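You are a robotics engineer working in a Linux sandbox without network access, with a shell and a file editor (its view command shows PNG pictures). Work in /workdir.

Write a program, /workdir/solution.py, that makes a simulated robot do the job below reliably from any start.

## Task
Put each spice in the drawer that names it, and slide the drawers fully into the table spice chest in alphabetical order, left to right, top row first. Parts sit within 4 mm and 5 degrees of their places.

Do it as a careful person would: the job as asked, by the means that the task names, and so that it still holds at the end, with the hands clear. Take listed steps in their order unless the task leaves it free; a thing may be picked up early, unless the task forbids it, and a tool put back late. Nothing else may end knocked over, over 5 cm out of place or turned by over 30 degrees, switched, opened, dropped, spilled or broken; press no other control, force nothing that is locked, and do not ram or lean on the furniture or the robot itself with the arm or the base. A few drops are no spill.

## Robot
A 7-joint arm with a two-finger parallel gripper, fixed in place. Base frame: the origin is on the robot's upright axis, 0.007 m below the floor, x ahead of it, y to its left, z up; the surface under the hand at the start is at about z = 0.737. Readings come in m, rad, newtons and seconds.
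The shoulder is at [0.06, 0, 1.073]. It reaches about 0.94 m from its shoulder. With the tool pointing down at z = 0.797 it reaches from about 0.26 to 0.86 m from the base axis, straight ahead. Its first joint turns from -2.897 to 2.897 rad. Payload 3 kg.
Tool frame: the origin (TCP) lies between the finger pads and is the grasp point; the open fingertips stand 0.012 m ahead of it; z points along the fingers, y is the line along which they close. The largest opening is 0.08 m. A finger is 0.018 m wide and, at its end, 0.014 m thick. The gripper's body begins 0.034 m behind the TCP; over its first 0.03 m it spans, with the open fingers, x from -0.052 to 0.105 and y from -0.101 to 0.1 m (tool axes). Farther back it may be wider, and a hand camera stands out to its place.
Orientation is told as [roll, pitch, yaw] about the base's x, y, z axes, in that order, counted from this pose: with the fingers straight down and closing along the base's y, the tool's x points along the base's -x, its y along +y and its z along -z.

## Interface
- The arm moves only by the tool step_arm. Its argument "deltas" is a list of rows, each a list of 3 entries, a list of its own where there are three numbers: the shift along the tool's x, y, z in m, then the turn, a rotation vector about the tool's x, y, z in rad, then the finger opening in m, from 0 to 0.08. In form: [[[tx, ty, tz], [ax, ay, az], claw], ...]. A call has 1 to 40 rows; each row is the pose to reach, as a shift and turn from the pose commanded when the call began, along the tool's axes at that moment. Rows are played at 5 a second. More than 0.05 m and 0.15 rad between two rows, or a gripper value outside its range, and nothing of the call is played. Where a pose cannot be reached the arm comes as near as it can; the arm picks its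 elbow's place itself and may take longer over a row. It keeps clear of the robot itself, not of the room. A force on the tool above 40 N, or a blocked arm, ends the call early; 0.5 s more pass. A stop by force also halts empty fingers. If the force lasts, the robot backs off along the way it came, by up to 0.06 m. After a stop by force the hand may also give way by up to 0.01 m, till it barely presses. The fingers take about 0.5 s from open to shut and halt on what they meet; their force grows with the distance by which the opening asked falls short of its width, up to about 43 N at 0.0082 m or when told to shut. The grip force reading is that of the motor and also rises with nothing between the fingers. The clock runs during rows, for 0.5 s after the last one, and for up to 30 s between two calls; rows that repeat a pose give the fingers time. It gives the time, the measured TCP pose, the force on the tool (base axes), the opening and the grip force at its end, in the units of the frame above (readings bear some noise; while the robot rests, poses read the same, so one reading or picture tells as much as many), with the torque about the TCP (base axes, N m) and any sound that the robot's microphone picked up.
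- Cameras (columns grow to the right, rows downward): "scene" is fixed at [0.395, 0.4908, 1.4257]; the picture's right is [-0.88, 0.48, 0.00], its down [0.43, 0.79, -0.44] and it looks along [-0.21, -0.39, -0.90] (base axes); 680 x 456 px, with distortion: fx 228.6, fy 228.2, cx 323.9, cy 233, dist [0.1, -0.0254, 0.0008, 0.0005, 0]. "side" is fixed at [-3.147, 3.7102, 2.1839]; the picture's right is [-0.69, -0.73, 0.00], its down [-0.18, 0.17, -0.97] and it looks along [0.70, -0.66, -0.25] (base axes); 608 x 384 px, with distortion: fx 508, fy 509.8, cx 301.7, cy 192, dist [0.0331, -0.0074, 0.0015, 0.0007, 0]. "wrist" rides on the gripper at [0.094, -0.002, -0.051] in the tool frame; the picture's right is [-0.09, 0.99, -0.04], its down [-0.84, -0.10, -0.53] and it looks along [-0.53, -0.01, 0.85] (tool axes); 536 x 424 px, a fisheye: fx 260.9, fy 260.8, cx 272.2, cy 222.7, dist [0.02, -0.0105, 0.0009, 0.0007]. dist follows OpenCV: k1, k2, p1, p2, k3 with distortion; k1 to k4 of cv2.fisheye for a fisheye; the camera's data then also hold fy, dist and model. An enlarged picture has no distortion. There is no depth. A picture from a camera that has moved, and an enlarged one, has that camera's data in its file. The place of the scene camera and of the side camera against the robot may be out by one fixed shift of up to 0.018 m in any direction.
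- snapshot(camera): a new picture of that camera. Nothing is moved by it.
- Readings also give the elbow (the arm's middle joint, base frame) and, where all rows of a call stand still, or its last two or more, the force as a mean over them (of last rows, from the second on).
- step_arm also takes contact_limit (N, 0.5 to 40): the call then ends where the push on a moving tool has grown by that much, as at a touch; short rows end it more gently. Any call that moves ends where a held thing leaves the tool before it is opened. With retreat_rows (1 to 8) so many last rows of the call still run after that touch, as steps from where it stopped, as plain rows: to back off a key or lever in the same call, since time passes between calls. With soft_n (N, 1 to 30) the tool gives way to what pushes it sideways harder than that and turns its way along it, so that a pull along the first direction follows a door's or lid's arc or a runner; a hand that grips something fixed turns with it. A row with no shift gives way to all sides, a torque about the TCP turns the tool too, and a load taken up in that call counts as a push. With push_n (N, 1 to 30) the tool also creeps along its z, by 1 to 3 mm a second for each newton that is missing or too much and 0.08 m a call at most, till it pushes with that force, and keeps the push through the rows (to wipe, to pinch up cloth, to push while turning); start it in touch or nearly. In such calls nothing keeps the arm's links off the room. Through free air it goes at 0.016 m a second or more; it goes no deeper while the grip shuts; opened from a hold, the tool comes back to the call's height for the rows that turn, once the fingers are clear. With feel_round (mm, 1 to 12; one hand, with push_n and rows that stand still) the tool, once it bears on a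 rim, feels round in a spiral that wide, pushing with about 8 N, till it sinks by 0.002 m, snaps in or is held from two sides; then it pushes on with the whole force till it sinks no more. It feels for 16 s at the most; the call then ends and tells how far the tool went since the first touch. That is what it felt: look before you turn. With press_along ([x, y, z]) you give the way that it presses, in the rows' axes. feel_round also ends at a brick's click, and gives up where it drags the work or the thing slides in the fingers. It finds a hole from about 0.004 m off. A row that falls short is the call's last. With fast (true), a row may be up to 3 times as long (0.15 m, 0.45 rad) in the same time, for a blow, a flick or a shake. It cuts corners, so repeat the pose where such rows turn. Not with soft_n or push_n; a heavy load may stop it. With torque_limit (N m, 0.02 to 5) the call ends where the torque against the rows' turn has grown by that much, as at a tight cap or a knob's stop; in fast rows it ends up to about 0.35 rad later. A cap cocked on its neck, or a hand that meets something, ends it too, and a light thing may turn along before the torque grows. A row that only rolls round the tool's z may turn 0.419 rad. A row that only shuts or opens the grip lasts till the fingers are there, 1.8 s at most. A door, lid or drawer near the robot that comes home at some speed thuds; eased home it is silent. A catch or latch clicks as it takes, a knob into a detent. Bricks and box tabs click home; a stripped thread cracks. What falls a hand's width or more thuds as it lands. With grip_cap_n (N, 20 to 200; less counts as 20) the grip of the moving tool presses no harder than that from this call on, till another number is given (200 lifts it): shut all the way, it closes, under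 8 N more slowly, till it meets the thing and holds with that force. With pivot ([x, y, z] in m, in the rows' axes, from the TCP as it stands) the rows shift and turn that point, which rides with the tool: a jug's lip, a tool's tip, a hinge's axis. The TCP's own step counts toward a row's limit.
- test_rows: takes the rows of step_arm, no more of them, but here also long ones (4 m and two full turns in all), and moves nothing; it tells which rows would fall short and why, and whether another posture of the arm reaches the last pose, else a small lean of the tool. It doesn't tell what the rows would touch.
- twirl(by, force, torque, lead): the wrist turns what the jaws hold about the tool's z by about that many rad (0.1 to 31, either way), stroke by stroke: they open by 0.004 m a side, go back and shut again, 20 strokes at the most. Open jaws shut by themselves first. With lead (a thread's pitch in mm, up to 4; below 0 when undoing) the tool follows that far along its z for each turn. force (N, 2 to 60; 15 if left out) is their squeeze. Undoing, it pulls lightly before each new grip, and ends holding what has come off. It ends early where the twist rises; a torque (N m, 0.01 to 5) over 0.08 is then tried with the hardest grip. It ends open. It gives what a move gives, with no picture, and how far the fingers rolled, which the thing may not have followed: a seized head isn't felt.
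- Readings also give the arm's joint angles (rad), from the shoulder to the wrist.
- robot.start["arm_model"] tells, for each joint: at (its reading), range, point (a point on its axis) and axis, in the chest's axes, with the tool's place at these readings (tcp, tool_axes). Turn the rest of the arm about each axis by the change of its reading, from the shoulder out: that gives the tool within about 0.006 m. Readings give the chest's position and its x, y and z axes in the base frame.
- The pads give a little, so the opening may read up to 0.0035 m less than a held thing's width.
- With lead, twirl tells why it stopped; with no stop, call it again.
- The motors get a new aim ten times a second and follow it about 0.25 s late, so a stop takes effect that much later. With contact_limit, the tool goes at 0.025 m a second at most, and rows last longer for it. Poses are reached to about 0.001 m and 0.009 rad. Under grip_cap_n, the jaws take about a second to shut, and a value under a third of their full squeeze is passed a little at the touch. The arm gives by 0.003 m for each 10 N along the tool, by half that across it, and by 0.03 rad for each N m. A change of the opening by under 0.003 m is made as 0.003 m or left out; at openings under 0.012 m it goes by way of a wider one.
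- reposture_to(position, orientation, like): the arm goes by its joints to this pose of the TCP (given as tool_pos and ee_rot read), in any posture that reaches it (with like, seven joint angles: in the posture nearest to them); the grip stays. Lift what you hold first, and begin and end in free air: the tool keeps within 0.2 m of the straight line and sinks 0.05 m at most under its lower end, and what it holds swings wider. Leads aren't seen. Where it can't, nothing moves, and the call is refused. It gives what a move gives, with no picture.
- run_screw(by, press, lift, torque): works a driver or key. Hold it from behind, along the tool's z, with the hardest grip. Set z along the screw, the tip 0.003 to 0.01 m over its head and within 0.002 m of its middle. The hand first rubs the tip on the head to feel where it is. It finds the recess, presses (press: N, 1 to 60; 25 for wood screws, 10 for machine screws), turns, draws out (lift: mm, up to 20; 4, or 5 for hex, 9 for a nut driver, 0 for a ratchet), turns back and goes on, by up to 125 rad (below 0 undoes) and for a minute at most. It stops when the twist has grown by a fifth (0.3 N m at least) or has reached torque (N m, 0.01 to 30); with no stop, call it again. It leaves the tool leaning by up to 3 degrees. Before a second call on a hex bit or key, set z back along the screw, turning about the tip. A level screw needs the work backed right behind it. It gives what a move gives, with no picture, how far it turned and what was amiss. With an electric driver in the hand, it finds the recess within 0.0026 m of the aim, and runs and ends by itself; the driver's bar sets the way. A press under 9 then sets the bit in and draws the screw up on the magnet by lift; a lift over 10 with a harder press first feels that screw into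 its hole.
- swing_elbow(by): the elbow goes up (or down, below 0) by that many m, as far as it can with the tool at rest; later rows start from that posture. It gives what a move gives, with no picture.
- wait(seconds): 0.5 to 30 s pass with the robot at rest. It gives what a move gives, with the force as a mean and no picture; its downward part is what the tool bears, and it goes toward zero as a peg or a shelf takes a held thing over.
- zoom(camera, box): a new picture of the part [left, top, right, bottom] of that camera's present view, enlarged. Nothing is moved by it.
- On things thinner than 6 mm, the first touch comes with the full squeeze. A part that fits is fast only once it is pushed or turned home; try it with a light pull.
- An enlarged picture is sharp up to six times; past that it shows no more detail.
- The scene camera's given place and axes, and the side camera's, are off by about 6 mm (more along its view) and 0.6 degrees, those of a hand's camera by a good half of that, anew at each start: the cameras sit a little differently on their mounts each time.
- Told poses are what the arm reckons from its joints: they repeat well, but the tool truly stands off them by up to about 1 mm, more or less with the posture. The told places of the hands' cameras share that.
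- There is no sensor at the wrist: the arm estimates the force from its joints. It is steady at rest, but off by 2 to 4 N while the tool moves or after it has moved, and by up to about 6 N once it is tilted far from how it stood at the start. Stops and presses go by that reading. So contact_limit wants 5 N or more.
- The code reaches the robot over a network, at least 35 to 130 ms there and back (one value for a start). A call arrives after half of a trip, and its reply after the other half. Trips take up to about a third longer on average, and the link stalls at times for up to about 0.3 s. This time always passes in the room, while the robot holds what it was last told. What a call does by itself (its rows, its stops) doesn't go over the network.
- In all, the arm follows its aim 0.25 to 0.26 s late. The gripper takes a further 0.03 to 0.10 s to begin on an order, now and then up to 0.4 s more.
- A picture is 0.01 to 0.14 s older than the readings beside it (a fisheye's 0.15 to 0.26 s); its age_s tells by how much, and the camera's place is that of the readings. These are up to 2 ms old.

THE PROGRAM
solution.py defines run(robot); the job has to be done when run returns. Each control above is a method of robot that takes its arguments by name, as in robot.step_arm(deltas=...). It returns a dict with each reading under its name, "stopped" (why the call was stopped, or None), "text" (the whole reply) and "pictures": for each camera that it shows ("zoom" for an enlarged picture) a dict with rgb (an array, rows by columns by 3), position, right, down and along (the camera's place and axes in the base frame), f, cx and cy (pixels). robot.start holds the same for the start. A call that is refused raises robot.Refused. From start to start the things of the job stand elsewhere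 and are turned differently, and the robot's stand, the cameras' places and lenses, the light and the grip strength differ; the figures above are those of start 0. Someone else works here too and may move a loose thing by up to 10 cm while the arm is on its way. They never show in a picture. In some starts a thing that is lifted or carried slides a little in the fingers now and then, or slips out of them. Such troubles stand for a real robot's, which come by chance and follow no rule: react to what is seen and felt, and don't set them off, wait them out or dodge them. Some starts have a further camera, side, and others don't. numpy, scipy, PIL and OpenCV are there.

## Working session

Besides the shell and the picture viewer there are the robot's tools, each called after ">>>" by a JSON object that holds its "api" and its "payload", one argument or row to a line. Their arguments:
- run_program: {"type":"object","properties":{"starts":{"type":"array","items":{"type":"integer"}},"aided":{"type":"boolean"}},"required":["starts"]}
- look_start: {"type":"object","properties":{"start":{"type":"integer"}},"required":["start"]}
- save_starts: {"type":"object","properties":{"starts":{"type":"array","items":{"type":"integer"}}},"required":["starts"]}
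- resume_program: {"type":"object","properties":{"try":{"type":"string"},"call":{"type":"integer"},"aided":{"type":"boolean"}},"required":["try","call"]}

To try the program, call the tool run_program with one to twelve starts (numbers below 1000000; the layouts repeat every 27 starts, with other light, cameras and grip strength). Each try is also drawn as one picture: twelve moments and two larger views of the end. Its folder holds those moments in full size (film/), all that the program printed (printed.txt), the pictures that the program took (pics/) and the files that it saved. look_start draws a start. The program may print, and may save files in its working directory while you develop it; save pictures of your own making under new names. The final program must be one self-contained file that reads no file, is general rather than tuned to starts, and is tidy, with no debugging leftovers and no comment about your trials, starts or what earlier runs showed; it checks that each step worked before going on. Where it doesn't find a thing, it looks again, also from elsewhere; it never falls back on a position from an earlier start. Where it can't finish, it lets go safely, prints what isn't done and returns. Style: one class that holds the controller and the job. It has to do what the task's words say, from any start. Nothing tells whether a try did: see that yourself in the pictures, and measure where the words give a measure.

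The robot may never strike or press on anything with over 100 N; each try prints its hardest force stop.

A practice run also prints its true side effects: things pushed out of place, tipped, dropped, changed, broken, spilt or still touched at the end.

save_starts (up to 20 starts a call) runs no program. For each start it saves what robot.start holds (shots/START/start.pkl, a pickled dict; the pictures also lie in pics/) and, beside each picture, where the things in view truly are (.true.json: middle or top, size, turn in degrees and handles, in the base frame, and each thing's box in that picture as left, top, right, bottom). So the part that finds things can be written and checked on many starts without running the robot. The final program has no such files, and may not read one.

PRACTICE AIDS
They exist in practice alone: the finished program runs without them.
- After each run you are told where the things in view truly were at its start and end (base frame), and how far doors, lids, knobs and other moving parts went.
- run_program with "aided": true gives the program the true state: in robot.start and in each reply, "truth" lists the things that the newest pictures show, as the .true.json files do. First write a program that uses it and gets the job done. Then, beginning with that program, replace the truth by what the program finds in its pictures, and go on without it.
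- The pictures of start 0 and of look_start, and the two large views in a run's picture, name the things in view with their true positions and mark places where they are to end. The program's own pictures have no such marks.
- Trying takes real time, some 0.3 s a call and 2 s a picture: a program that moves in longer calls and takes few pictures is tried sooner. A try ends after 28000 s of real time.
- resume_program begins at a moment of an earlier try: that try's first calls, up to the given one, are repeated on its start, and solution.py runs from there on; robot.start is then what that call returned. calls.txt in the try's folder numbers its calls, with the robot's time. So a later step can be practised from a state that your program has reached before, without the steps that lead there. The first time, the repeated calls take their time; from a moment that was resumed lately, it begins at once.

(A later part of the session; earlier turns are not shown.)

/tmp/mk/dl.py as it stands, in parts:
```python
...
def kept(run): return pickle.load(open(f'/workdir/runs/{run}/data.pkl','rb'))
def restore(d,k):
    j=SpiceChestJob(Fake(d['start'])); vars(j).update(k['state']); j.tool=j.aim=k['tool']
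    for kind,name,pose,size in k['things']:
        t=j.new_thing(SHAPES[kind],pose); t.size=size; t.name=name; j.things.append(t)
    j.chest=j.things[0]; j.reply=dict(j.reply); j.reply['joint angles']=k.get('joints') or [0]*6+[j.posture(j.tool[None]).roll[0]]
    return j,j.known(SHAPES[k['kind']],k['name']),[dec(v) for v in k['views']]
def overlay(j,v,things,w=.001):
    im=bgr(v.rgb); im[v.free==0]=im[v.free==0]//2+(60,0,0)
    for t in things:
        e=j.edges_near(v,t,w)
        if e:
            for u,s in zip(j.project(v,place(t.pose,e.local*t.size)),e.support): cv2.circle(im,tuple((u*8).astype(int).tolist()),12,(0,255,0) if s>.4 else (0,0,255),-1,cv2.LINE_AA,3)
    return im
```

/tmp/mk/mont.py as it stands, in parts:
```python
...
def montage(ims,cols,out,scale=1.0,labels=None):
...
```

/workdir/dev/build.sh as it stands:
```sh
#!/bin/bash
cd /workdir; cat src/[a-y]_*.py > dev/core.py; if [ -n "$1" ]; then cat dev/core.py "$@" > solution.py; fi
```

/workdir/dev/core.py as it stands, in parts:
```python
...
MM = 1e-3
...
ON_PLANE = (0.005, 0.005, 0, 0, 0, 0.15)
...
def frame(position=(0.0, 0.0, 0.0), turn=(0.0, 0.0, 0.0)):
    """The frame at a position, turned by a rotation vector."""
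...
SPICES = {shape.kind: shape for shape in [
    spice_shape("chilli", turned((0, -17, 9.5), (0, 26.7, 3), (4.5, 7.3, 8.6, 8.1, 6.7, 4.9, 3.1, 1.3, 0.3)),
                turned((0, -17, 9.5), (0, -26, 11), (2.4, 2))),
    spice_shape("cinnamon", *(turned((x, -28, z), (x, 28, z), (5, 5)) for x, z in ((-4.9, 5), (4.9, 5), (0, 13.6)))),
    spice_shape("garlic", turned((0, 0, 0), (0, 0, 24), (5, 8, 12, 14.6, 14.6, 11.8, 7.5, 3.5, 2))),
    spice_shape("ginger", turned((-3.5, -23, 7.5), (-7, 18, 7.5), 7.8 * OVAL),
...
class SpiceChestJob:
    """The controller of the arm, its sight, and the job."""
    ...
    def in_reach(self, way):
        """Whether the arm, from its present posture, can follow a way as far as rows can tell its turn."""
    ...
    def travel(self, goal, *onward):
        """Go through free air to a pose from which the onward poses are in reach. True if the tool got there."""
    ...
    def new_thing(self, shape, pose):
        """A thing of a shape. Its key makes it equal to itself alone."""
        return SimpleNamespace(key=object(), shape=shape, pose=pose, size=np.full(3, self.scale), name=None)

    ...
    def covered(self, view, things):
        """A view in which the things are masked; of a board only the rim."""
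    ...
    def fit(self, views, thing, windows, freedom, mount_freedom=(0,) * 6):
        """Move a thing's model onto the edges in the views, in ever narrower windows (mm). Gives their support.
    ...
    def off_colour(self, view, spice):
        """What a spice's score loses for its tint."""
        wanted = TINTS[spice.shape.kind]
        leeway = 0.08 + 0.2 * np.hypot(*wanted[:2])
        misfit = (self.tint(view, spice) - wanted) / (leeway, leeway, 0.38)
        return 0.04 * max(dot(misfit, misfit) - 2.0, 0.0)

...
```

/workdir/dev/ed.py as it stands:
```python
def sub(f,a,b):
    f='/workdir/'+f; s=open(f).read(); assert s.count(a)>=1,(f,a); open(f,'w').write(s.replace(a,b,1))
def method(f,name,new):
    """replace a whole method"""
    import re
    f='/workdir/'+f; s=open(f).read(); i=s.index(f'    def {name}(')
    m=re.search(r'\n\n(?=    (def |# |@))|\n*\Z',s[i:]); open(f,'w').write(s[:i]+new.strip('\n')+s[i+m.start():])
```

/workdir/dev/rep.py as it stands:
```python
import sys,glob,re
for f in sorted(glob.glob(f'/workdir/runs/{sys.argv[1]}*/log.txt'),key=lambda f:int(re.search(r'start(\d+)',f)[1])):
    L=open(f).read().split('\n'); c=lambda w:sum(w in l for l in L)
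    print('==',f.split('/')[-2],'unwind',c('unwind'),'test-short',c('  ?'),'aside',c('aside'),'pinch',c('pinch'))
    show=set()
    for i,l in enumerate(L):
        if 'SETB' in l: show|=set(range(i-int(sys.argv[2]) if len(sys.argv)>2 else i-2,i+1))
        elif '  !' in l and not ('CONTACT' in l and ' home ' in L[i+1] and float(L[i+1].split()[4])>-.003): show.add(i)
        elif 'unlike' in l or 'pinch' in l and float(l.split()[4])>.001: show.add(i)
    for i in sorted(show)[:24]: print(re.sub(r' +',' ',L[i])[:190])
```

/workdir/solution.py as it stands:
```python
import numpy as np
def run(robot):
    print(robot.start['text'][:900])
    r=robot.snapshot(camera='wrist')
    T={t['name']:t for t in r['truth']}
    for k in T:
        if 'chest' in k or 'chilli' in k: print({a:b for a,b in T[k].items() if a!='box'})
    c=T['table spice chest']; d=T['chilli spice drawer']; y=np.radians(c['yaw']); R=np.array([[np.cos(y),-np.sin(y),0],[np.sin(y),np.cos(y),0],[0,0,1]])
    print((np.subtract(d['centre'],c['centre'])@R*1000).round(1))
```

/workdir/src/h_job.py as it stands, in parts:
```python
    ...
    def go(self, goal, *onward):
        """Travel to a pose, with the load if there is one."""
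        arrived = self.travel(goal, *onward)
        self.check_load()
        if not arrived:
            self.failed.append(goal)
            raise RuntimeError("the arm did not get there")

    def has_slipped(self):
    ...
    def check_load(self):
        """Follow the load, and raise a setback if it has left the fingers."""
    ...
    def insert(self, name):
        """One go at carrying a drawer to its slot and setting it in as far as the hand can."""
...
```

```bash
cd /workdir && cat > /tmp/e.py <<'EOF'
import sys,glob; sys.path.insert(0,'dev')
from ed import *
sub('src/h_job.py','''        """Travel to a pose, with the load if there is one."""
        arrived = self.travel(goal, *onward)
        self.check_load()
        if not arrived:
            self.failed.append(goal)
            raise RuntimeError("the arm did not get there")
''','''        """Travel to a pose, with the load if there is one, and check that the onward poses are in reach from it."""
        arrived = self.travel(goal, *onward)
        self.check_load()
        if not arrived or onward and not self.in_reach(np.array(onward)):
            self.failed.append(goal)
            raise RuntimeError("the arm does not get there")
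''')
EOF
python /tmp/e.py; dev/build.sh dev/trace.py; for d in runs/0[1-3]*; do if [ -f $d/log.txt ]; then echo -n "${d#runs/}:$(grep -c 'SETBACK it slipped' $d/log.txt)/$(grep -c 'SETBACK' $d/log.txt) "; fi; done
```

```text
011_start3:0/4 012_start3:0/0 013_start3:0/0 013_start5:0/8 014_start0:0/2 014_start1:0/0 014_start2:0/7 014_start4:0/7 014_start5:0/0 014_start6:0/0 014_start7:0/2 014_start8:0/1 015_start10:0/3 015_start11:0/0 015_start12:0/0 015_start4:1/1 015_start7:0/0 015_start9:0/1 016_start10:0/1 016_start13:0/0 016_start14:0/1 016_start15:0/1 016_start2:1/1 016_start9:0/0 017_start16:0/0 017_start17:0/0 017_start18:0/0 017_start19:0/3 017_start20:0/7 017_start21:1/2 018_start20:1/1 018_start22:0/0 018_start23:0/0 018_start24:0/0 018_start25:1/1 018_start26:0/0 019_start13:1/2 019_start16:0/0 019_start22:0/1 020_start25:0/0 020_start27:0/0 020_start28:0/0 020_start29:0/0 020_start30:0/0 020_start31:0/1 020_start32:0/0 020_start33:0/1 020_start34:0/0 020_start35:0/0 021_start33:0/0 022_start28:0/0 022_start30:0/0 022_start33:0/0 022_start35:0/2 022_start36:0/0 022_start37:0/9 023_start38:1/1 023_start39:0/0 023_start40:0/0 023_start41:0/16 023_start42:0/0 023_start43:0/0 023_start44:0/0 029_start40:1/2 029_start41:1/2 029_start45:3/10 029_start46:1/9 029_start47:1/9 029_start48:5/9 029_start49:0/0 036_start45:0/0 036_start46:0/0 036_start47:0/0 036_start48:0/0 036_start50:0/0 036_start51:0/0 036_start52:0/0 038_start58:0/0 038_start60:0/0 038_start61:0/0 038_start62:0/0 038_start63:0/0 038_start64:0/0 038_start65:0/0 
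```

>>> {"api": "run_program", "payload": {
  "starts": [66,67,68,69,70,71,72],
  "aided": true
}}

```text
start 66: the program ran to its end; ended at 772 s after 501 calls; force stops 0; side effects: none; picture: runs/040_start66/film.png
truly, at the start (base frame, m): chilli spice drawer middle [0.525, 0.072, 0.745], turned 160.0 degrees; dried chilli middle [0.809, 0.299, 0.744], turned -79.0 degrees; cinnamon spice drawer middle [0.574, -0.372, 0.745], turned -92.0 degrees; cinnamon bundle middle [0.746, -0.39, 0.737], turned -21.0 degrees; garlic spice drawer middle [0.687, 0.299, 0.745], turned -70.0 degrees; small garlic bulb middle [0.829, -0.123, 0.742], turned -173.0 degrees; ginger spice drawer middle [0.505, -0.054, 0.745], turned -88.0 degrees; ginger root middle [0.602, 0.125, 0.735], turned -57.0 degrees; nutmeg spice drawer middle [0.473, -0.227, 0.745], turned -106.0 degrees; large nutmeg middle [0.833, 0.397, 0.737], turned -153.0 degrees; turmeric spice drawer middle [0.457, 0.402, 0.745], turned -50.0 degrees; turmeric finger middle [0.625, 0.057, 0.735], turned 125.0 degrees; table spice chest middle [0.733, 0.042, 0.789], turned -133.0 degrees
truly, at the end (base frame, m): chilli spice drawer middle [0.765, 0.09, 0.821], turned -133.0 degrees; cinnamon spice drawer middle [0.726, 0.05, 0.821], turned -133.0 degrees; garlic spice drawer middle [0.686, 0.008, 0.821], turned -133.0 degrees; ginger spice drawer middle [0.765, 0.09, 0.777], turned -133.0 degrees; nutmeg spice drawer middle [0.726, 0.049, 0.777], turned -133.0 degrees; turmeric spice drawer middle [0.687, 0.008, 0.777], turned -133.0 degrees; table spice chest middle [0.733, 0.042, 0.789], turned -133.0 degrees
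cpu 78 MB 298

start 67: the program ran to its end; ended at 818 s after 532 calls; force stops 0; side effects: none; picture: runs/040_start67/film.png
truly, at the start (base frame, m): chilli spice drawer middle [0.508, -0.276, 0.745], turned -23.0 degrees; cinnamon spice drawer middle [0.553, 0.539, 0.745], turned -110.0 degrees; cinnamon bundle middle [0.797, 0.021, 0.736], turned 67.0 degrees; garlic spice drawer middle [0.564, 0.025, 0.745], turned -162.0 degrees; small garlic bulb middle [0.648, -0.29, 0.741], turned -128.0 degrees; ginger spice drawer middle [0.484, 0.135, 0.745], turned -124.0 degrees; ginger root middle [0.597, 0.319, 0.736], turned -58.0 degrees; nutmeg spice drawer middle [0.558, 0.451, 0.745], turned -139.0 degrees; large nutmeg middle [0.49, 0.209, 0.737], turned -66.0 degrees; turmeric spice drawer middle [0.458, -0.051, 0.745], turned -48.0 degrees; turmeric finger middle [0.612, 0.094, 0.735], turned 167.0 degrees
truly, at the end (base frame, m): chilli spice drawer middle [0.652, 0.184, 0.818], turned -46.0 degrees; cinnamon spice drawer middle [0.69, 0.145, 0.818], turned -46.0 degrees; garlic spice drawer middle [0.729, 0.105, 0.818], turned -46.0 degrees; ginger spice drawer middle [0.652, 0.184, 0.776], turned -46.0 degrees; nutmeg spice drawer middle [0.69, 0.145, 0.776], turned -46.0 degrees; turmeric spice drawer middle [0.728, 0.106, 0.776], turned -46.0 degrees; table spice chest middle [0.697, 0.152, 0.787], turned -46.0 degrees
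cpu 92 MB 290

start 68: the program ran to its end; ended at 884 s after 598 calls; force stops 0; side effects: none; picture: runs/040_start68/film.png
truly, at the start (base frame, m): chilli spice drawer middle [0.488, -0.154, 0.751], turned -95.0 degrees; dried chilli middle [0.738, 0.333, 0.75], turned -174.0 degrees; cinnamon spice drawer middle [0.571, -0.063, 0.751], turned -150.0 degrees; cinnamon bundle middle [0.516, -0.253, 0.743], turned 147.0 degrees; garlic spice drawer middle [0.74, 0.531, 0.751], turned -99.0 degrees; small garlic bulb middle [0.46, 0.047, 0.746], turned -132.0 degrees; ginger spice drawer middle [0.704, -0.35, 0.751], turned 157.0 degrees; ginger root middle [0.744, 0.257, 0.751], turned 58.0 degrees; nutmeg spice drawer middle [0.582, 0.256, 0.751], turned 83.0 degrees; large nutmeg middle [0.553, 0.178, 0.743], turned -13.0 degrees; turmeric spice drawer middle [0.4, 0.311, 0.751], turned -56.0 degrees; turmeric finger middle [0.777, -0.169, 0.741], turned -104.0 degrees; beech spice board middle [0.695, -0.165, 0.739], turned 80.0 degrees; table spice chest middle [0.697, 0.092, 0.793], turned -127.0 degrees
truly, at the end (base frame, m): chilli spice drawer middle [0.722, 0.141, 0.824], turned -127.0 degrees; cinnamon spice drawer middle [0.689, 0.098, 0.824], turned -127.0 degrees; garlic spice drawer middle [0.655, 0.054, 0.824], turned -127.0 degrees; ginger spice drawer middle [0.722, 0.142, 0.782], turned -127.0 degrees; nutmeg spice drawer middle [0.689, 0.099, 0.782], turned -127.0 degrees; turmeric spice drawer middle [0.655, 0.054, 0.782], turned -127.0 degrees; table spice chest middle [0.697, 0.092, 0.793], turned -127.0 degrees
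Setback (insert, cinnamon): it slipped out of the fingers
cpu 102 MB 298

start 69: the program ran to its end; ended at 1148 s after 846 calls; force stops 0; side effects: none; picture: runs/040_start69/film.png
truly, at the start (base frame, m): chilli spice drawer middle [0.422, 0.326, 0.74], turned 129.0 degrees; dried chilli middle [0.803, 0.284, 0.739], turned 165.0 degrees; cinnamon spice drawer middle [0.508, -0.095, 0.74], turned 174.0 degrees; cinnamon bundle middle [0.895, -0.166, 0.742], turned 119.0 degrees; garlic spice drawer middle [0.573, -0.266, 0.74], turned -77.0 degrees; small garlic bulb middle [0.896, -0.094, 0.736], turned 46.0 degrees; ginger spice drawer middle [0.406, -0.283, 0.74], turned -87.0 degrees; ginger root middle [0.572, 0.143, 0.73], turned 21.0 degrees; nutmeg spice drawer middle [0.638, 0.118, 0.74], turned -23.0 degrees; large nutmeg middle [0.517, 0.037, 0.732], turned -6.0 degrees; turmeric spice drawer middle [0.633, 0.248, 0.74], turned -35.0 degrees; turmeric finger middle [0.586, -0.057, 0.73], turned -93.0 degrees; table spice chest middle [0.738, 0.004, 0.785], turned -123.0 degrees
truly, at the end (base frame, m): chilli spice drawer middle [0.76, 0.057, 0.816], turned -123.0 degrees; cinnamon spice drawer middle [0.729, 0.01, 0.816], turned -123.0 degrees; garlic spice drawer middle [0.697, -0.038, 0.816], turned -123.0 degrees; ginger spice drawer middle [0.76, 0.057, 0.773], turned -123.0 degrees; nutmeg spice drawer middle [0.729, 0.01, 0.773], turned -123.0 degrees; turmeric spice drawer middle [0.698, -0.037, 0.773], turned -123.0 degrees; table spice chest middle [0.738, 0.004, 0.785], turned -123.0 degrees
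Setback (fill, cinnamon): the cinnamon is nowhere to be seen
Setback (fill, cinnamon): the cinnamon is nowhere to be seen
Setback (fill, cinnamon): the cinnamon is nowhere to be seen
Setback (insert, chilli): it slipped out of the fingers
cpu 102 MB 309

start 70: the program ran to its end; ended at 823 s after 506 calls; force stops 0; side effects: none; picture: runs/040_start70/film.png
truly, at the start (base frame, m): chilli spice drawer middle [0.546, 0.534, 0.744], turned -152.0 degrees; dried chilli middle [0.733, 0.369, 0.744], turned -90.0 degrees; cinnamon spice drawer middle [0.518, 0.287, 0.744], turned 162.0 degrees; cinnamon bundle middle [0.792, -0.159, 0.746], turned 49.0 degrees; garlic spice drawer middle [0.619, 0.397, 0.744], turned 26.0 degrees; small garlic bulb middle [0.543, 0.206, 0.74], turned -94.0 degrees; ginger spice drawer middle [0.492, -0.16, 0.744], turned -78.0 degrees; ginger root middle [0.821, 0.35, 0.734], turned -43.0 degrees; nutmeg spice drawer middle [0.618, -0.099, 0.744], turned -34.0 degrees; large nutmeg middle [0.645, 0.553, 0.736], turned -158.0 degrees; turmeric spice drawer middle [0.46, 0.088, 0.744], turned -143.0 degrees; turmeric finger middle [0.71, -0.29, 0.734], turned 131.0 degrees; table spice chest middle [0.725, 0.118, 0.788], turned -140.0 degrees
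truly, at the end (base frame, m): chilli spice drawer middle [0.762, 0.163, 0.82], turned -140.0 degrees; cinnamon spice drawer middle [0.719, 0.127, 0.82], turned -140.0 degrees; garlic spice drawer middle [0.675, 0.09, 0.82], turned -140.0 degrees; ginger spice drawer middle [0.762, 0.163, 0.777], turned -140.0 degrees; nutmeg spice drawer middle [0.719, 0.127, 0.777], turned -140.0 degrees; turmeric spice drawer middle [0.675, 0.091, 0.777], turned -140.0 degrees; table spice chest middle [0.725, 0.118, 0.788], turned -140.0 degrees
cpu 91 MB 296

start 71: the program ran to its end; ended at 858 s after 558 calls; force stops 0; side effects: none; picture: runs/040_start71/film.png
truly, at the start (base frame, m): chilli spice drawer middle [0.544, 0.127, 0.738], turned 134.0 degrees; dried chilli middle [0.757, 0.288, 0.738], turned 63.0 degrees; cinnamon spice drawer middle [0.458, -0.206, 0.738], turned -50.0 degrees; cinnamon bundle middle [0.851, -0.217, 0.74], turned -31.0 degrees; garlic spice drawer middle [0.497, 0.267, 0.738], turned -105.0 degrees; small garlic bulb middle [0.748, -0.161, 0.734], turned 156.0 degrees; ginger spice drawer middle [0.491, -0.387, 0.738], turned -110.0 degrees; ginger root middle [0.657, 0.212, 0.729], turned 126.0 degrees; nutmeg spice drawer middle [0.661, -0.208, 0.738], turned 30.0 degrees; large nutmeg middle [0.828, 0.195, 0.73], turned -132.0 degrees; turmeric spice drawer middle [0.492, 0.445, 0.738], turned 58.0 degrees; turmeric finger middle [0.516, -0.012, 0.728], turned -60.0 degrees; table spice chest middle [0.742, 0.048, 0.782], turned -104.0 degrees; oak spice board middle [0.75, 0.302, 0.726], turned -91.0 degrees
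truly, at the end (base frame, m): chilli spice drawer middle [0.745, 0.105, 0.813], turned -104.0 degrees; cinnamon spice drawer middle [0.732, 0.05, 0.813], turned -104.0 degrees; garlic spice drawer middle [0.719, -0.004, 0.813], turned -104.0 degrees; ginger spice drawer middle [0.745, 0.105, 0.77], turned -104.0 degrees; nutmeg spice drawer middle [0.732, 0.05, 0.77], turned -104.0 degrees; turmeric spice drawer middle [0.719, -0.004, 0.77], turned -104.0 degrees; table spice chest middle [0.742, 0.048, 0.782], turned -104.0 degrees
cpu 86 MB 298

start 72: the program ran to its end; ended at 932 s after 636 calls; force stops 0; side effects: none; picture: runs/040_start72/film.png
truly, at the start (base frame, m): chilli spice drawer middle [0.613, -0.202, 0.755], turned -83.0 degrees; dried chilli middle [0.744, 0.468, 0.754], turned 123.0 degrees; cinnamon spice drawer middle [0.605, -0.111, 0.755], turned -77.0 degrees; cinnamon bundle middle [0.633, 0.071, 0.747], turned -35.0 degrees; garlic spice drawer middle [0.487, 0.364, 0.755], turned 85.0 degrees; small garlic bulb middle [0.842, 0.041, 0.748], turned -137.0 degrees; ginger spice drawer middle [0.485, 0.109, 0.755], turned -153.0 degrees; ginger root middle [0.542, 0.612, 0.745], turned -141.0 degrees; nutmeg spice drawer middle [0.536, 0.528, 0.755], turned 88.0 degrees; large nutmeg middle [0.649, 0.596, 0.747], turned 99.0 degrees; turmeric spice drawer middle [0.531, 0.28, 0.755], turned 148.0 degrees; turmeric finger middle [0.622, 0.161, 0.745], turned 141.0 degrees; table spice chest middle [0.727, 0.184, 0.8], turned -81.0 degrees
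truly, at the end (base frame, m): chilli spice drawer middle [0.708, 0.24, 0.833], turned -81.0 degrees; cinnamon spice drawer middle [0.716, 0.182, 0.833], turned -81.0 degrees; garlic spice drawer middle [0.725, 0.125, 0.833], turned -81.0 degrees; ginger spice drawer middle [0.708, 0.24, 0.788], turned -81.0 degrees; nutmeg spice drawer middle [0.716, 0.183, 0.788], turned -81.0 degrees; turmeric spice drawer middle [0.725, 0.125, 0.788], turned -81.0 degrees; table spice chest middle [0.727, 0.185, 0.8], turned -81.0 degrees
Setback (insert, garlic): it slipped out of the fingers
cpu 87 MB 296
```

```bash
cd /workdir && python dev/rep.py 040 3 | grep -v unlike
```

```text
== 040_start66 unwind 2 test-short 0 aside 0 pinch 0
== 040_start67 unwind 5 test-short 0 aside 0 pinch 0
== 040_start68 unwind 2 test-short 0 aside 3 pinch 2
306 hover cinnamon D 0.7042 err[ 0.3 -0.7 -0.1] yaw-0.4 tilt0.0/0 age0 
309 grip cinnamon D [0.0464, 0.0463, 0.0, 40.7] err[-0.6 -0.2 -0.1] yaw0.6 tilt0.0/0 age0 
310 ! step_arm stopped in row 6: the held thing left the tool 0.0 [] [-0.3 -0.1 -1.7] [ 0.64 0.71 -0.78 2.15 0.91 0.74 0.24]
310 SETBACK it slipped out of the fingers 
== 040_start69 unwind 1 test-short 0 aside 1 pinch 2
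200 spice ginger 0.2215 err[ 47.7 -275.8 -0.6] yaw-21.0 tilt180.0/0 age0 
203 spice ginger 0.0282 err[-91.7 -21.1 0.3] yaw134.8 tilt0.0/0 age0 
206 spice ginger 0.1401 err[ 7.2 -143.7 0.3] yaw117.1 tilt0.0/0 age0 
206 SETBACK the cinnamon is nowhere to be seen 
240 spice cinnamon 0.3533 err[ -9.2 153.4 0.2] yaw41.5 tilt0.0/0 age0 
270 spice cinnamon 0.3615 err[-3.9 -0.3 0.2] yaw-0.9 tilt0.0/0 age0 
273 spice nutmeg 0.1026 err[-122.6 -84.7 0.6] yaw172.6 tilt0.0/0 age0 
273 SETBACK the cinnamon is nowhere to be seen 
343 spice nutmeg 0.215 err[ 58.6 -266.7 0.6] yaw138.9 tilt0.0/0 age0 
346 spice ginger 0.1792 err[ 163.5 -422.3 -0.6] yaw-111.0 tilt180.0/0 age0 
349 spice nutmeg 0.0761 err[145.9 21.9 0.6] yaw18.7 tilt0.0/0 age0 
349 SETBACK the cinnamon is nowhere to be seen 
392 ! step_arm stopped in row 9: CONTACT 0.0538 [] [ 2.7 0.9 -1. ] [-0.18 1.46 -0.1 0.62 0.4 0.73 -0.67]
480 ! step_arm stopped in row 9: CONTACT 0.003 [] [2.4 0.2 0.1] [ 1.02 0.72 -0.02 1.9 0.02 0.53 1.56]
562 hover chilli D 0.7704 err[ 0.4 0.1 -0.1] yaw-0.3 tilt0.0/0 age0 
565 grip chilli D [0.0485, 0.0482, 0.0, 34.9] err[ 0.4 0.1 -0.1] yaw-0.3 tilt0.0/0 age0 
568 ! step_arm stopped in row 8: the held thing left the tool 0.0 [] [1.6 0.4 0.7] [ 0.59 0.43 -0.02 2.28 -0.24 0.58 -0.61]
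568 SETBACK it slipped out of the fingers 
== 040_start70 unwind 0 test-short 0 aside 0 pinch 2
145 pinch cinnamon D 0.018 err[-0.3 0.1 0. ] yaw-0.3 tilt0.0/0 age0 
151 pinch cinnamon D 0.0174 err[-0.3 0.1 0. ] yaw-0.3 tilt0.0/0 age0 
315 ! step_arm stopped in row 15: CONTACT 0.0483 [] [-0.6 0.2 0.2] [-0.44 0.85 0.86 1.84 -1.22 0.95 -1.19]
== 040_start71 unwind 9 test-short 0 aside 1 pinch 0
== 040_start72 unwind 5 test-short 0 aside 2 pinch 0
358 hover garlic D 0.7468 err[ 0.2 0.2 -0.4] yaw-0.3 tilt0.0/0 age0 
361 grip garlic D [0.0493, 0.0491, 0.0, 21.9] err[ 0.2 0.2 -0.4] yaw0.7 tilt0.0/0 age0 
362 ! step_arm stopped in row 6: the held thing left the tool 0.0 [] [-0.5 0.2 -0.1] [ 0.06 0.67 0.59 2.08 -0.85 0.56 -1.79]
362 SETBACK it slipped out of the fingers 
```

```bash
cd /workdir && grep -v refit runs/040_start69/log.txt | awk '$1<490' | grep -v "spice \(ginger\|nutmeg\|turm\|garlic\|chilli\) 0.[0-2]" | cut -c1-170; grep -B4 -A3 "315   !" runs/040_start70/log.txt | cut -c1-170; cat dev/show.py
```

```text
54 boards None   err[-0.2  0.1 -1. ] yaw-0.6 tilt0.0/0 age0 
75 spice nutmeg  0.9363 err[-0.2  0.5  0.6] yaw0.4 tilt0.0/0 age0 
78 spice garlic  0.5906 err[-1. -1. -1.] yaw-45.5 tilt0.0/0 age0 
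81 spice cinnamon  0.3855 err[-3.6 -0.3  0.2] yaw-1.3 tilt0.0/0 age0 
84 spice ginger  0.6516 err[1.2 1.3 0.3] yaw-0.6 tilt0.0/0 age0 
87 spice chilli  0.7619 err[ 0.5 -4.6  2.1] yaw0.0 tilt0.0/9 age0 
90 spice turmeric  0.7752 err[0.5 0.7 0.1] yaw179.3 tilt0.0/0 age0 
93 spice cinnamon  0.3201 err[-172.    35.4    0.2] yaw-48.6 tilt0.0/0 age0 
96 spice cinnamon  0.239 err[-498.8  -73.3   -9.8] yaw-34.9 tilt0.0/0 age0 
99 spice ginger  0.1274 err[-43.  239.3 -10.6] yaw-21.0 tilt180.0/0 age0 
102 spice ginger  0.0989 err[  44.8 -236.7   -0.6] yaw-21.0 tilt180.0/0 age0 
105 spice nutmeg  0.1064 err[  -9.7 -390.1   10.6] yaw151.7 tilt0.0/0 age0 
108 spice cinnamon  0.231 err[ -6.5 159.8   0.2] yaw41.4 tilt0.0/0 age0 
112 fill chilli  cost1.4+1.8 lean0.24 q7 -1.1 r0.80 w18 out0 err[ 1.1 -4.3  2.1] yaw-0.0 tilt0.0/9 age0 
116 hover chilli  0.7907 err[ 1.  -4.1  2.9] yaw0.7 tilt4.8/9 age0 
119 grip chilli  [0.0149, 0.0176, 0.0, 20.6] err[ 0.  -4.3  2.9] yaw-2.3 tilt4.8/9 age0 
126 release chilli  None err[ 0.3 -4.1  2.3] yaw-2.3 tilt5.0/9 age0 
131 inside None  [0.844, 2.9494, 0.0083] err[ 0.4 -4.   2. ] yaw0.1 tilt0.0/9 age0 
161 spice cinnamon  0.3837 err[-3.4 -0.5  0.2] yaw-1.3 tilt0.0/0 age0 
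164 spice cinnamon  0.2647 err[ 74.3 357.7   0.2] yaw-101.8 tilt0.0/0 age0 
194 spice cinnamon  0.3629 err[-3.9 -0.3  0.2] yaw-1.0 tilt0.0/0 age0 
197 spice nutmeg  0.2675 err[  83.9 -304.1    0.6] yaw9.5 tilt0.0/0 age0 
200 spice ginger  0.2215 err[  47.7 -275.8   -0.6] yaw-21.0 tilt180.0/0 age0 
203 spice ginger  0.0282 err[-91.7 -21.1   0.3] yaw134.8 tilt0.0/0 age0 
206 spice ginger  0.1401 err[   7.2 -143.7    0.3] yaw117.1 tilt0.0/0 age0 
206 SETBACK the cinnamon is nowhere to be seen 
237 spice cinnamon  0.3791 err[-3.5 -0.2  0.2] yaw-0.8 tilt0.0/0 age0 
240 spice cinnamon  0.3533 err[ -9.2 153.4   0.2] yaw41.5 tilt0.0/0 age0 
270 spice cinnamon  0.3615 err[-3.9 -0.3  0.2] yaw-0.9 tilt0.0/0 age0 
273 spice nutmeg  0.1026 err[-122.6  -84.7    0.6] yaw172.6 tilt0.0/0 age0 
273 SETBACK the cinnamon is nowhere to be seen 
304 spice cinnamon  0.3529 err[-3.7 -0.3  0.2] yaw-0.7 tilt0.0/0 age0 
307 spice cinnamon  0.2403 err[-499.3  -87.    -9.8] yaw-35.0 tilt0.0/0 age0 
310 spice cinnamon  0.3393 err[ -8.7 153.4   0.2] yaw41.6 tilt0.0/0 age0 
340 spice cinnamon  0.396 err[-3.2 -0.2  0.2] yaw-0.8 tilt0.0/0 age0 
343 spice nutmeg  0.215 err[  58.6 -266.7    0.6] yaw138.9 tilt0.0/0 age0 
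346 spice ginger  0.1792 err[ 163.5 -422.3   -0.6] yaw-111.0 tilt180.0/0 age0 
349 spice nutmeg  0.0761 err[145.9  21.9   0.6] yaw18.7 tilt0.0/0 age0 
349 SETBACK the cinnamon is nowhere to be seen 
380 spice cinnamon  0.4325 err[ 1.6 -0.2  0.2] yaw-4.4 tilt0.0/0 age0 
384 fill cinnamon  cost3.5+2.0 lean0.40 q7 -0.8 r0.85 w21 out0 err[ 1.6 -0.1  0.2] yaw-4.2 tilt0.0/0 age0 
388 hover cinnamon  0.7493 err[-0.   0.3 -0. ] yaw0.1 tilt1.4/0 age0 
392   ! step_arm stopped in row 9: CONTACT 0.0538 [] [ 2.7  0.9 -1. ] [-0.18  1.46 -0.1   0.62  0.4   0.73 -0.67]
394 grip cinnamon  [0.0188, 0.0298, 0.0162, 16.5] err[-0.9  0.8 -0.1] yaw14.1 tilt1.4/0 age0 
401 release cinnamon  None err[-0.1 -1.2  1.1] yaw-1.3 tilt1.3/0 age0 
406 inside None  [0.8532, 1.4254, 0.005] err[-0.2  1.2  0.1] yaw-179.7 tilt0.0/0 age0 
410 fill garlic  cost3.5+1.7 lean0.32 q7 -0.7 r0.84 w30 out0 err[-1.1  0.1 -1. ] yaw-49.1 tilt0.0/0 age0 
414 hover garlic  0.6335 err[-1.  -1.1  0.2] yaw-49.0 tilt7.3/0 age0 
417 grip garlic  [0.029, 0.0302, 0.0, 18.8] err[-1.  -1.1  0.2] yaw-49.0 tilt7.3/0 age0 
424 release garlic  None err[-1. -1. -0.] yaw-45.5 tilt7.3/1 age0 
429 inside None  [0.5872, 1.7482, 0.0205] err[ 0.5 -1.2 -1.1] yaw134.2 tilt0.0/0 age0 
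433 fill ginger  cost2.1+1.8 lean0.08 q7 -1.5 r0.53 w29 out0 err[1.3 1.4 0.3] yaw-0.2 tilt0.0/0 age0 
437 hover ginger  0.7208 err[1.2 1.4 0.4] yaw-0.5 tilt8.7/0 age0 
440 grip ginger  [0.0244, 0.0285, 0.0, 17.3] err[0.3 1.8 0.5] yaw0.5 tilt8.7/0 age0 
447 release ginger  None err[ 0.8  1.7 -0.1] yaw0.4 tilt8.6/0 age0 
452 inside None  [0.4324, 1.4242, 0.0108] err[1.9 0.9 0.2] yaw-0.9 tilt0.0/0 age0 
456 pinch ginger D 0.0 err[-1.   0.1 -0.1] yaw-0.4 tilt0.0/0 age0 
462 pinch ginger D 0.0 err[-1.   0.1 -0.1] yaw-0.4 tilt0.0/0 age0 
467 aside nutmeg D cost1.9+2.9 lean0.00 q7 0.7 r0.62 w4 out0 err[-0.4  0.5 -0.1] yaw0.4 tilt0.0/0 age0 
471 hover nutmeg D 0.7709 err[ 0.3  0.5 -0.1] yaw0.4 tilt0.0/0 age0 
474 grip nutmeg D [0.0033, 0.0038, 0.0, 35.0] err[ 0.3  0.5 -0.1] yaw0.4 tilt0.0/0 age0 
480   ! step_arm stopped in row 9: CONTACT 0.003 [] [2.4 0.2 0.1] [ 1.02  0.72 -0.02  1.9   0.02  0.53  1.56]
486 fill nutmeg  cost0.6+0.5 lean0.00 q7 -1.4 r0.46 w20 out0 err[-0.2  0.1  0.6] yaw-0.0 tilt0.0/0 age0 
300 shelve cinnamon D cost0.8+0.6 lean0.30 q7 -0.5 r0.56 w48 out31 err[-0.9 -0.3  0. ] yaw-0.5 tilt0.0/0 age0 
304 hover cinnamon D 0.7076 err[-0.   0.5  0. ] yaw-0.4 tilt0.0/0 age0 
307 grip cinnamon D [0.0483, 0.0482, 0.0, 28.5] err[-0.   0.5  0. ] yaw-0.4 tilt0.0/0 age0 
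312 refit cinnamon D 0.6997 err[ 0.4  0.4 -0.8] yaw0.5 tilt0.2/0 age0 
315   ! step_arm stopped in row 15: CONTACT 0.0483 [] [-0.6  0.2  0.2] [-0.44  0.85  0.86  1.84 -1.22  0.95 -1.19]
316 in cinnamon D 0.0363 err[-0.2  0.7  0.6] yaw-0.3 tilt0.0/0 age0 [0.4 0.8 0.8]
324 refit None  0.6892 err[-0.5  0.6  0.2] yaw-0.3 tilt0.0/0 age0 
324 refit chilli D 0.9072 err[-0.8  0.3  0. ] yaw-0.3 tilt0.0/0 age0 
from dl import *
# show.py cols scale run:tag[:name] ...
ims=[];L=[]
for a in sys.argv[3:]:
    run,tag,*name=a.split(':'); d=kept(run)
    for k in d['kept']:
        if (k['tag']==tag or str(k['n'])==tag) and (not name or k['name']==name[0]):
            j,t,V=restore(d,k)
            for v in V: ims.append(overlay(j,v,[x for x in (t,j.chest) if x])); L.append(f"{run} {k['n']} {k['tag']} {k['name']}")
            if tag.isdigit(): break
montage(ims,int(sys.argv[1]),'view/a.png',float(sys.argv[2]),L)
```

```bash
cd /workdir && python dev/show.py 3 .9 040_start69:81 040_start69:380 040_start69:388 040_start69:240 040_start69:93 040_start69:197; cat dev/dl.py
```

```text
import os; os.environ['OMP_NUM_THREADS']=os.environ['OPENBLAS_NUM_THREADS']='1'
import sys,pickle,glob,time,os; sys.path.insert(0,'/workdir/dev')
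from core import *; from mont import montage
np.set_printoptions(suppress=True,linewidth=200,precision=4)
FULL=dict(chilli='dried chilli',cinnamon='cinnamon bundle',garlic='small garlic bulb',ginger='ginger root',nutmeg='large nutmeg',turmeric='turmeric finger')
class Fake:
    def __init__(s,st): s.start=st
def runs(): return sorted(glob.glob('/workdir/data/*.pkl'),key=lambda f:int(os.path.basename(f)[:-4]))
def dec(d):
    v=SimpleNamespace(**d); v.rgb=cv2.imdecode(v.rgb,-1); v.free=cv2.imdecode(v.free,-1); return SpiceChestJob.with_slopes(v)
def load(f):
    d=pickle.load(open(f,'rb')); d['n']=os.path.basename(f)[:-4]
    for v in d['views']: v['view']=dec(v['view'])
    return d
def bgr(im): return np.ascontiguousarray(np.clip(im,0,255).astype(np.uint8)[...,::-1])

def tagged(d,t): return [v['view'] for v in d['views'] if v['tag']==t]
def job(d):
    j=SpiceChestJob(Fake(d['start'])); f=f'/workdir/cache/t{d["n"]}.pkl'
    if os.path.exists(f): j.table_pose=pickle.load(open(f,'rb'))
    else:
        j.find_table([j.lens,j.as_view(d['start']['pictures']['scene'],False)]+tagged(d,'table')); pickle.dump(j.table_pose,open(f,'wb'))
    return j
def pmap(f,xs):
    import multiprocessing as mp
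    cv2.setNumThreads(1)
    with mp.Pool(2) as p: return p.map(f,xs,1)
def files(): return [f'/workdir/data/{n}.pkl' for n in sys.argv[1:]] or runs()
def caljob(d):
    j=job(d); p,s,j.mount_error=pickle.load(open(f'/workdir/cache/c{d["n"]}.pkl','rb')); j.scale=s[0]; j.chest=j.new_thing(CHEST,p); j.things=[j.chest]; j.table=j.table_pose[2,3]=p[2,3]; return j
def true_drawer(j,t): return frame((*t['centre'][:2],j.table))@about(2,np.radians(t['yaw']))@frame((0,-.0319*j.scale,0))
def survey_truth(d): return {**d['truth'],**[v for v in d['views'] if v['tag']=='chest'][-1]['truth']}
def fulljob(d):
    j=caljob(d)
    for k,p,s in pickle.load(open(f'/workdir/cache/d{d["n"]}.pkl','rb')):
        t=j.new_thing(dict(drawer=DRAWER,board=BOARD)[k],p); t.size=s; j.things.append(t)
        if k=='board': t.size[2]=1
    return j
def spice_err(j,t,tr):
    c=np.array(tr['centre'])+(heading(np.radians(tr['yaw'])-np.pi/2)*.005 if t.shape.kind=='chilli' else 0)
    return np.linalg.norm(place(t.pose,(0,0,t.shape.level))[:2]-c[:2])*1000
SHAPES=dict(chest=CHEST,drawer=DRAWER,board=BOARD,**SPICES)
def kept(run): return pickle.load(open(f'/workdir/runs/{run}/data.pkl','rb'))
def restore(d,k):
    j=SpiceChestJob(Fake(d['start'])); vars(j).update(k['state']); j.tool=j.aim=k['tool']
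    for kind,name,pose,size in k['things']:
        t=j.new_thing(SHAPES[kind],pose); t.size=size; t.name=name; j.things.append(t)
    j.chest=j.things[0]; j.reply=dict(j.reply); j.reply['joint angles']=k.get('joints') or [0]*6+[j.posture(j.tool[None]).roll[0]]
    return j,j.known(SHAPES[k['kind']],k['name']),[dec(v) for v in k['views']]
def overlay(j,v,things,w=.001):
    im=bgr(v.rgb); im[v.free==0]=im[v.free==0]//2+(60,0,0)
    for t in things:
        e=j.edges_near(v,t,w)
        if e:
            for u,s in zip(j.project(v,place(t.pose,e.local*t.size)),e.support): cv2.circle(im,tuple((u*8).astype(int).tolist()),12,(0,255,0) if s>.4 else (0,0,255),-1,cv2.LINE_AA,3)
    return im
```

View /workdir/view/a.png

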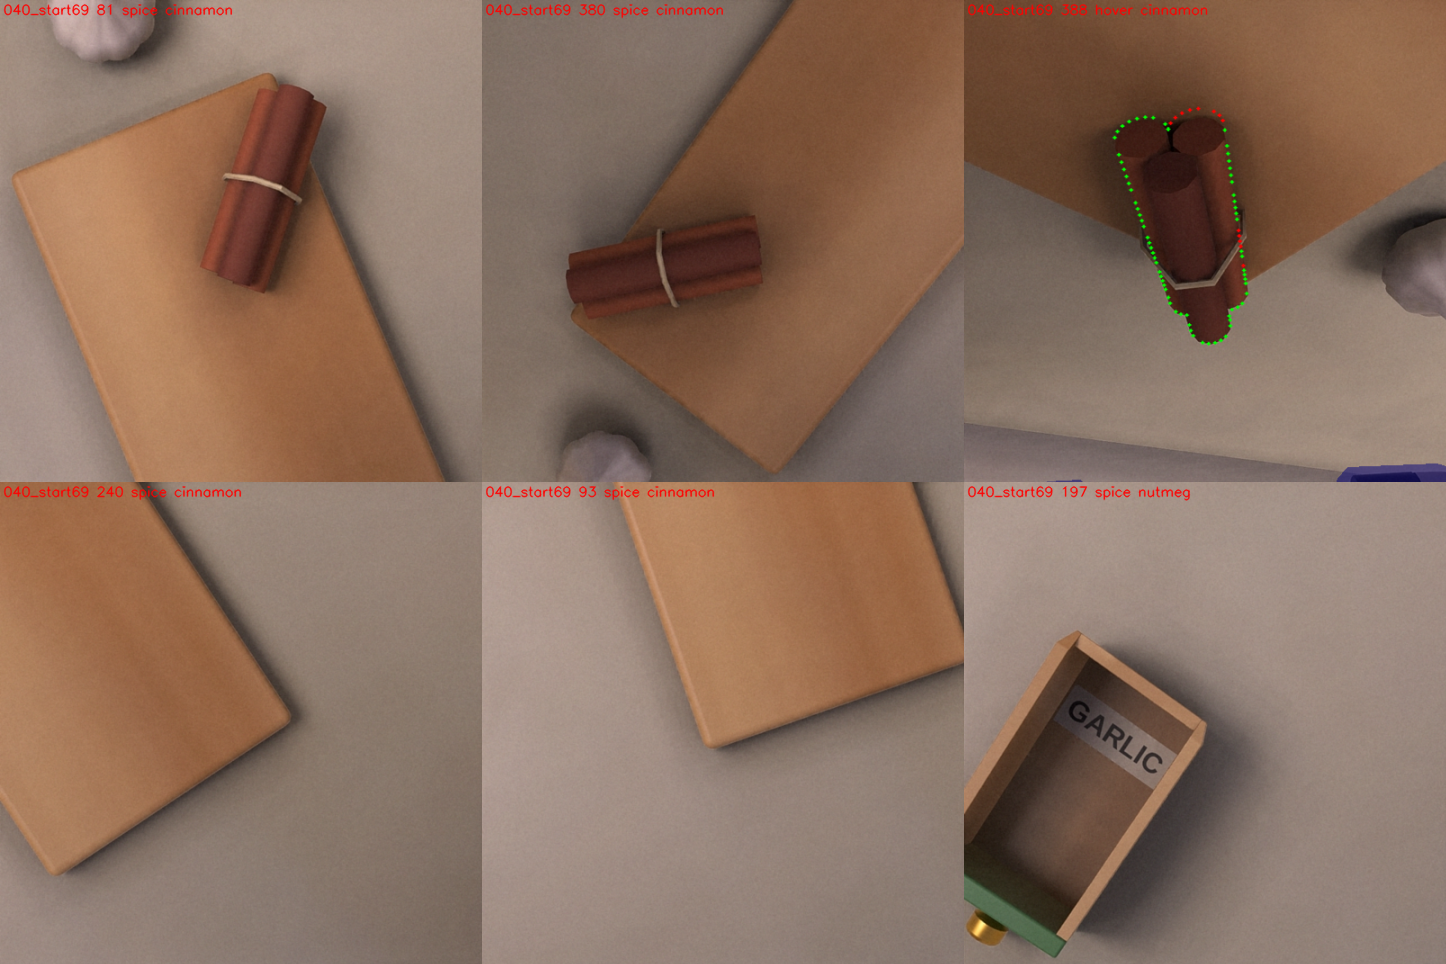

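```bash
cd /workdir && cat > dev/t20.py <<'EOF'
from dl import *
SpiceChestJob.log=lambda *a:0
d=kept('040_start69'); ims=[];L=[]
for k in d['kept']:
    if k['n'] in (81,194,380,240,93) and k['tag']=='spice':
        j,t,V=restore(d,k); v=V[0]; out=[]
        for dx in (-6,-4,-2,0,2,4,6):
            s=j.new_thing(SPICES['cinnamon'],k['pose']@frame((dx*MM,0,0))); sc=j.fit([v],s,(3,2,1.5,1,1),ON_PLANE); out.append((sc,s))
        print(k['n'],np.round([o[0] for o in out],2),np.round([j.off_colour(v,o[1]) for o in out],2),v.noise)
        s=max(out,key=lambda o:o[0])[1]
        ims.append(overlay(j,j.covered(v,j.things),[s])); L.append(str(k['n']))
montage(ims,3,'/workdir/view/a.png',.8,L)
EOF
python dev/t20.py
```

```text
81 [0.22 0.3  0.38 0.38 0.68 0.69 0.68] [0. 0. 0. 0. 0. 0. 0.] 2.5401883
93 [0.18 0.46 0.47 0.47 0.46 0.47 0.17] [0.09 0.13 0.13 0.13 0.14 0.14 0.15] 2.2019954
194 [0.19 0.29 0.35 0.37 0.67 0.67 0.67] [0.02 0.   0.   0.   0.   0.   0.  ] 2.4744945
240 [0.21 0.27 0.43 0.35 0.49 0.49 0.49] [0.14 0.07 0.07 0.1  0.14 0.13 0.13] 2.1730404
380 [0.37 0.36 0.55 0.43 0.44 0.3  0.3 ] [0. 0. 0. 0. 0. 0. 0.] 2.2873116
```

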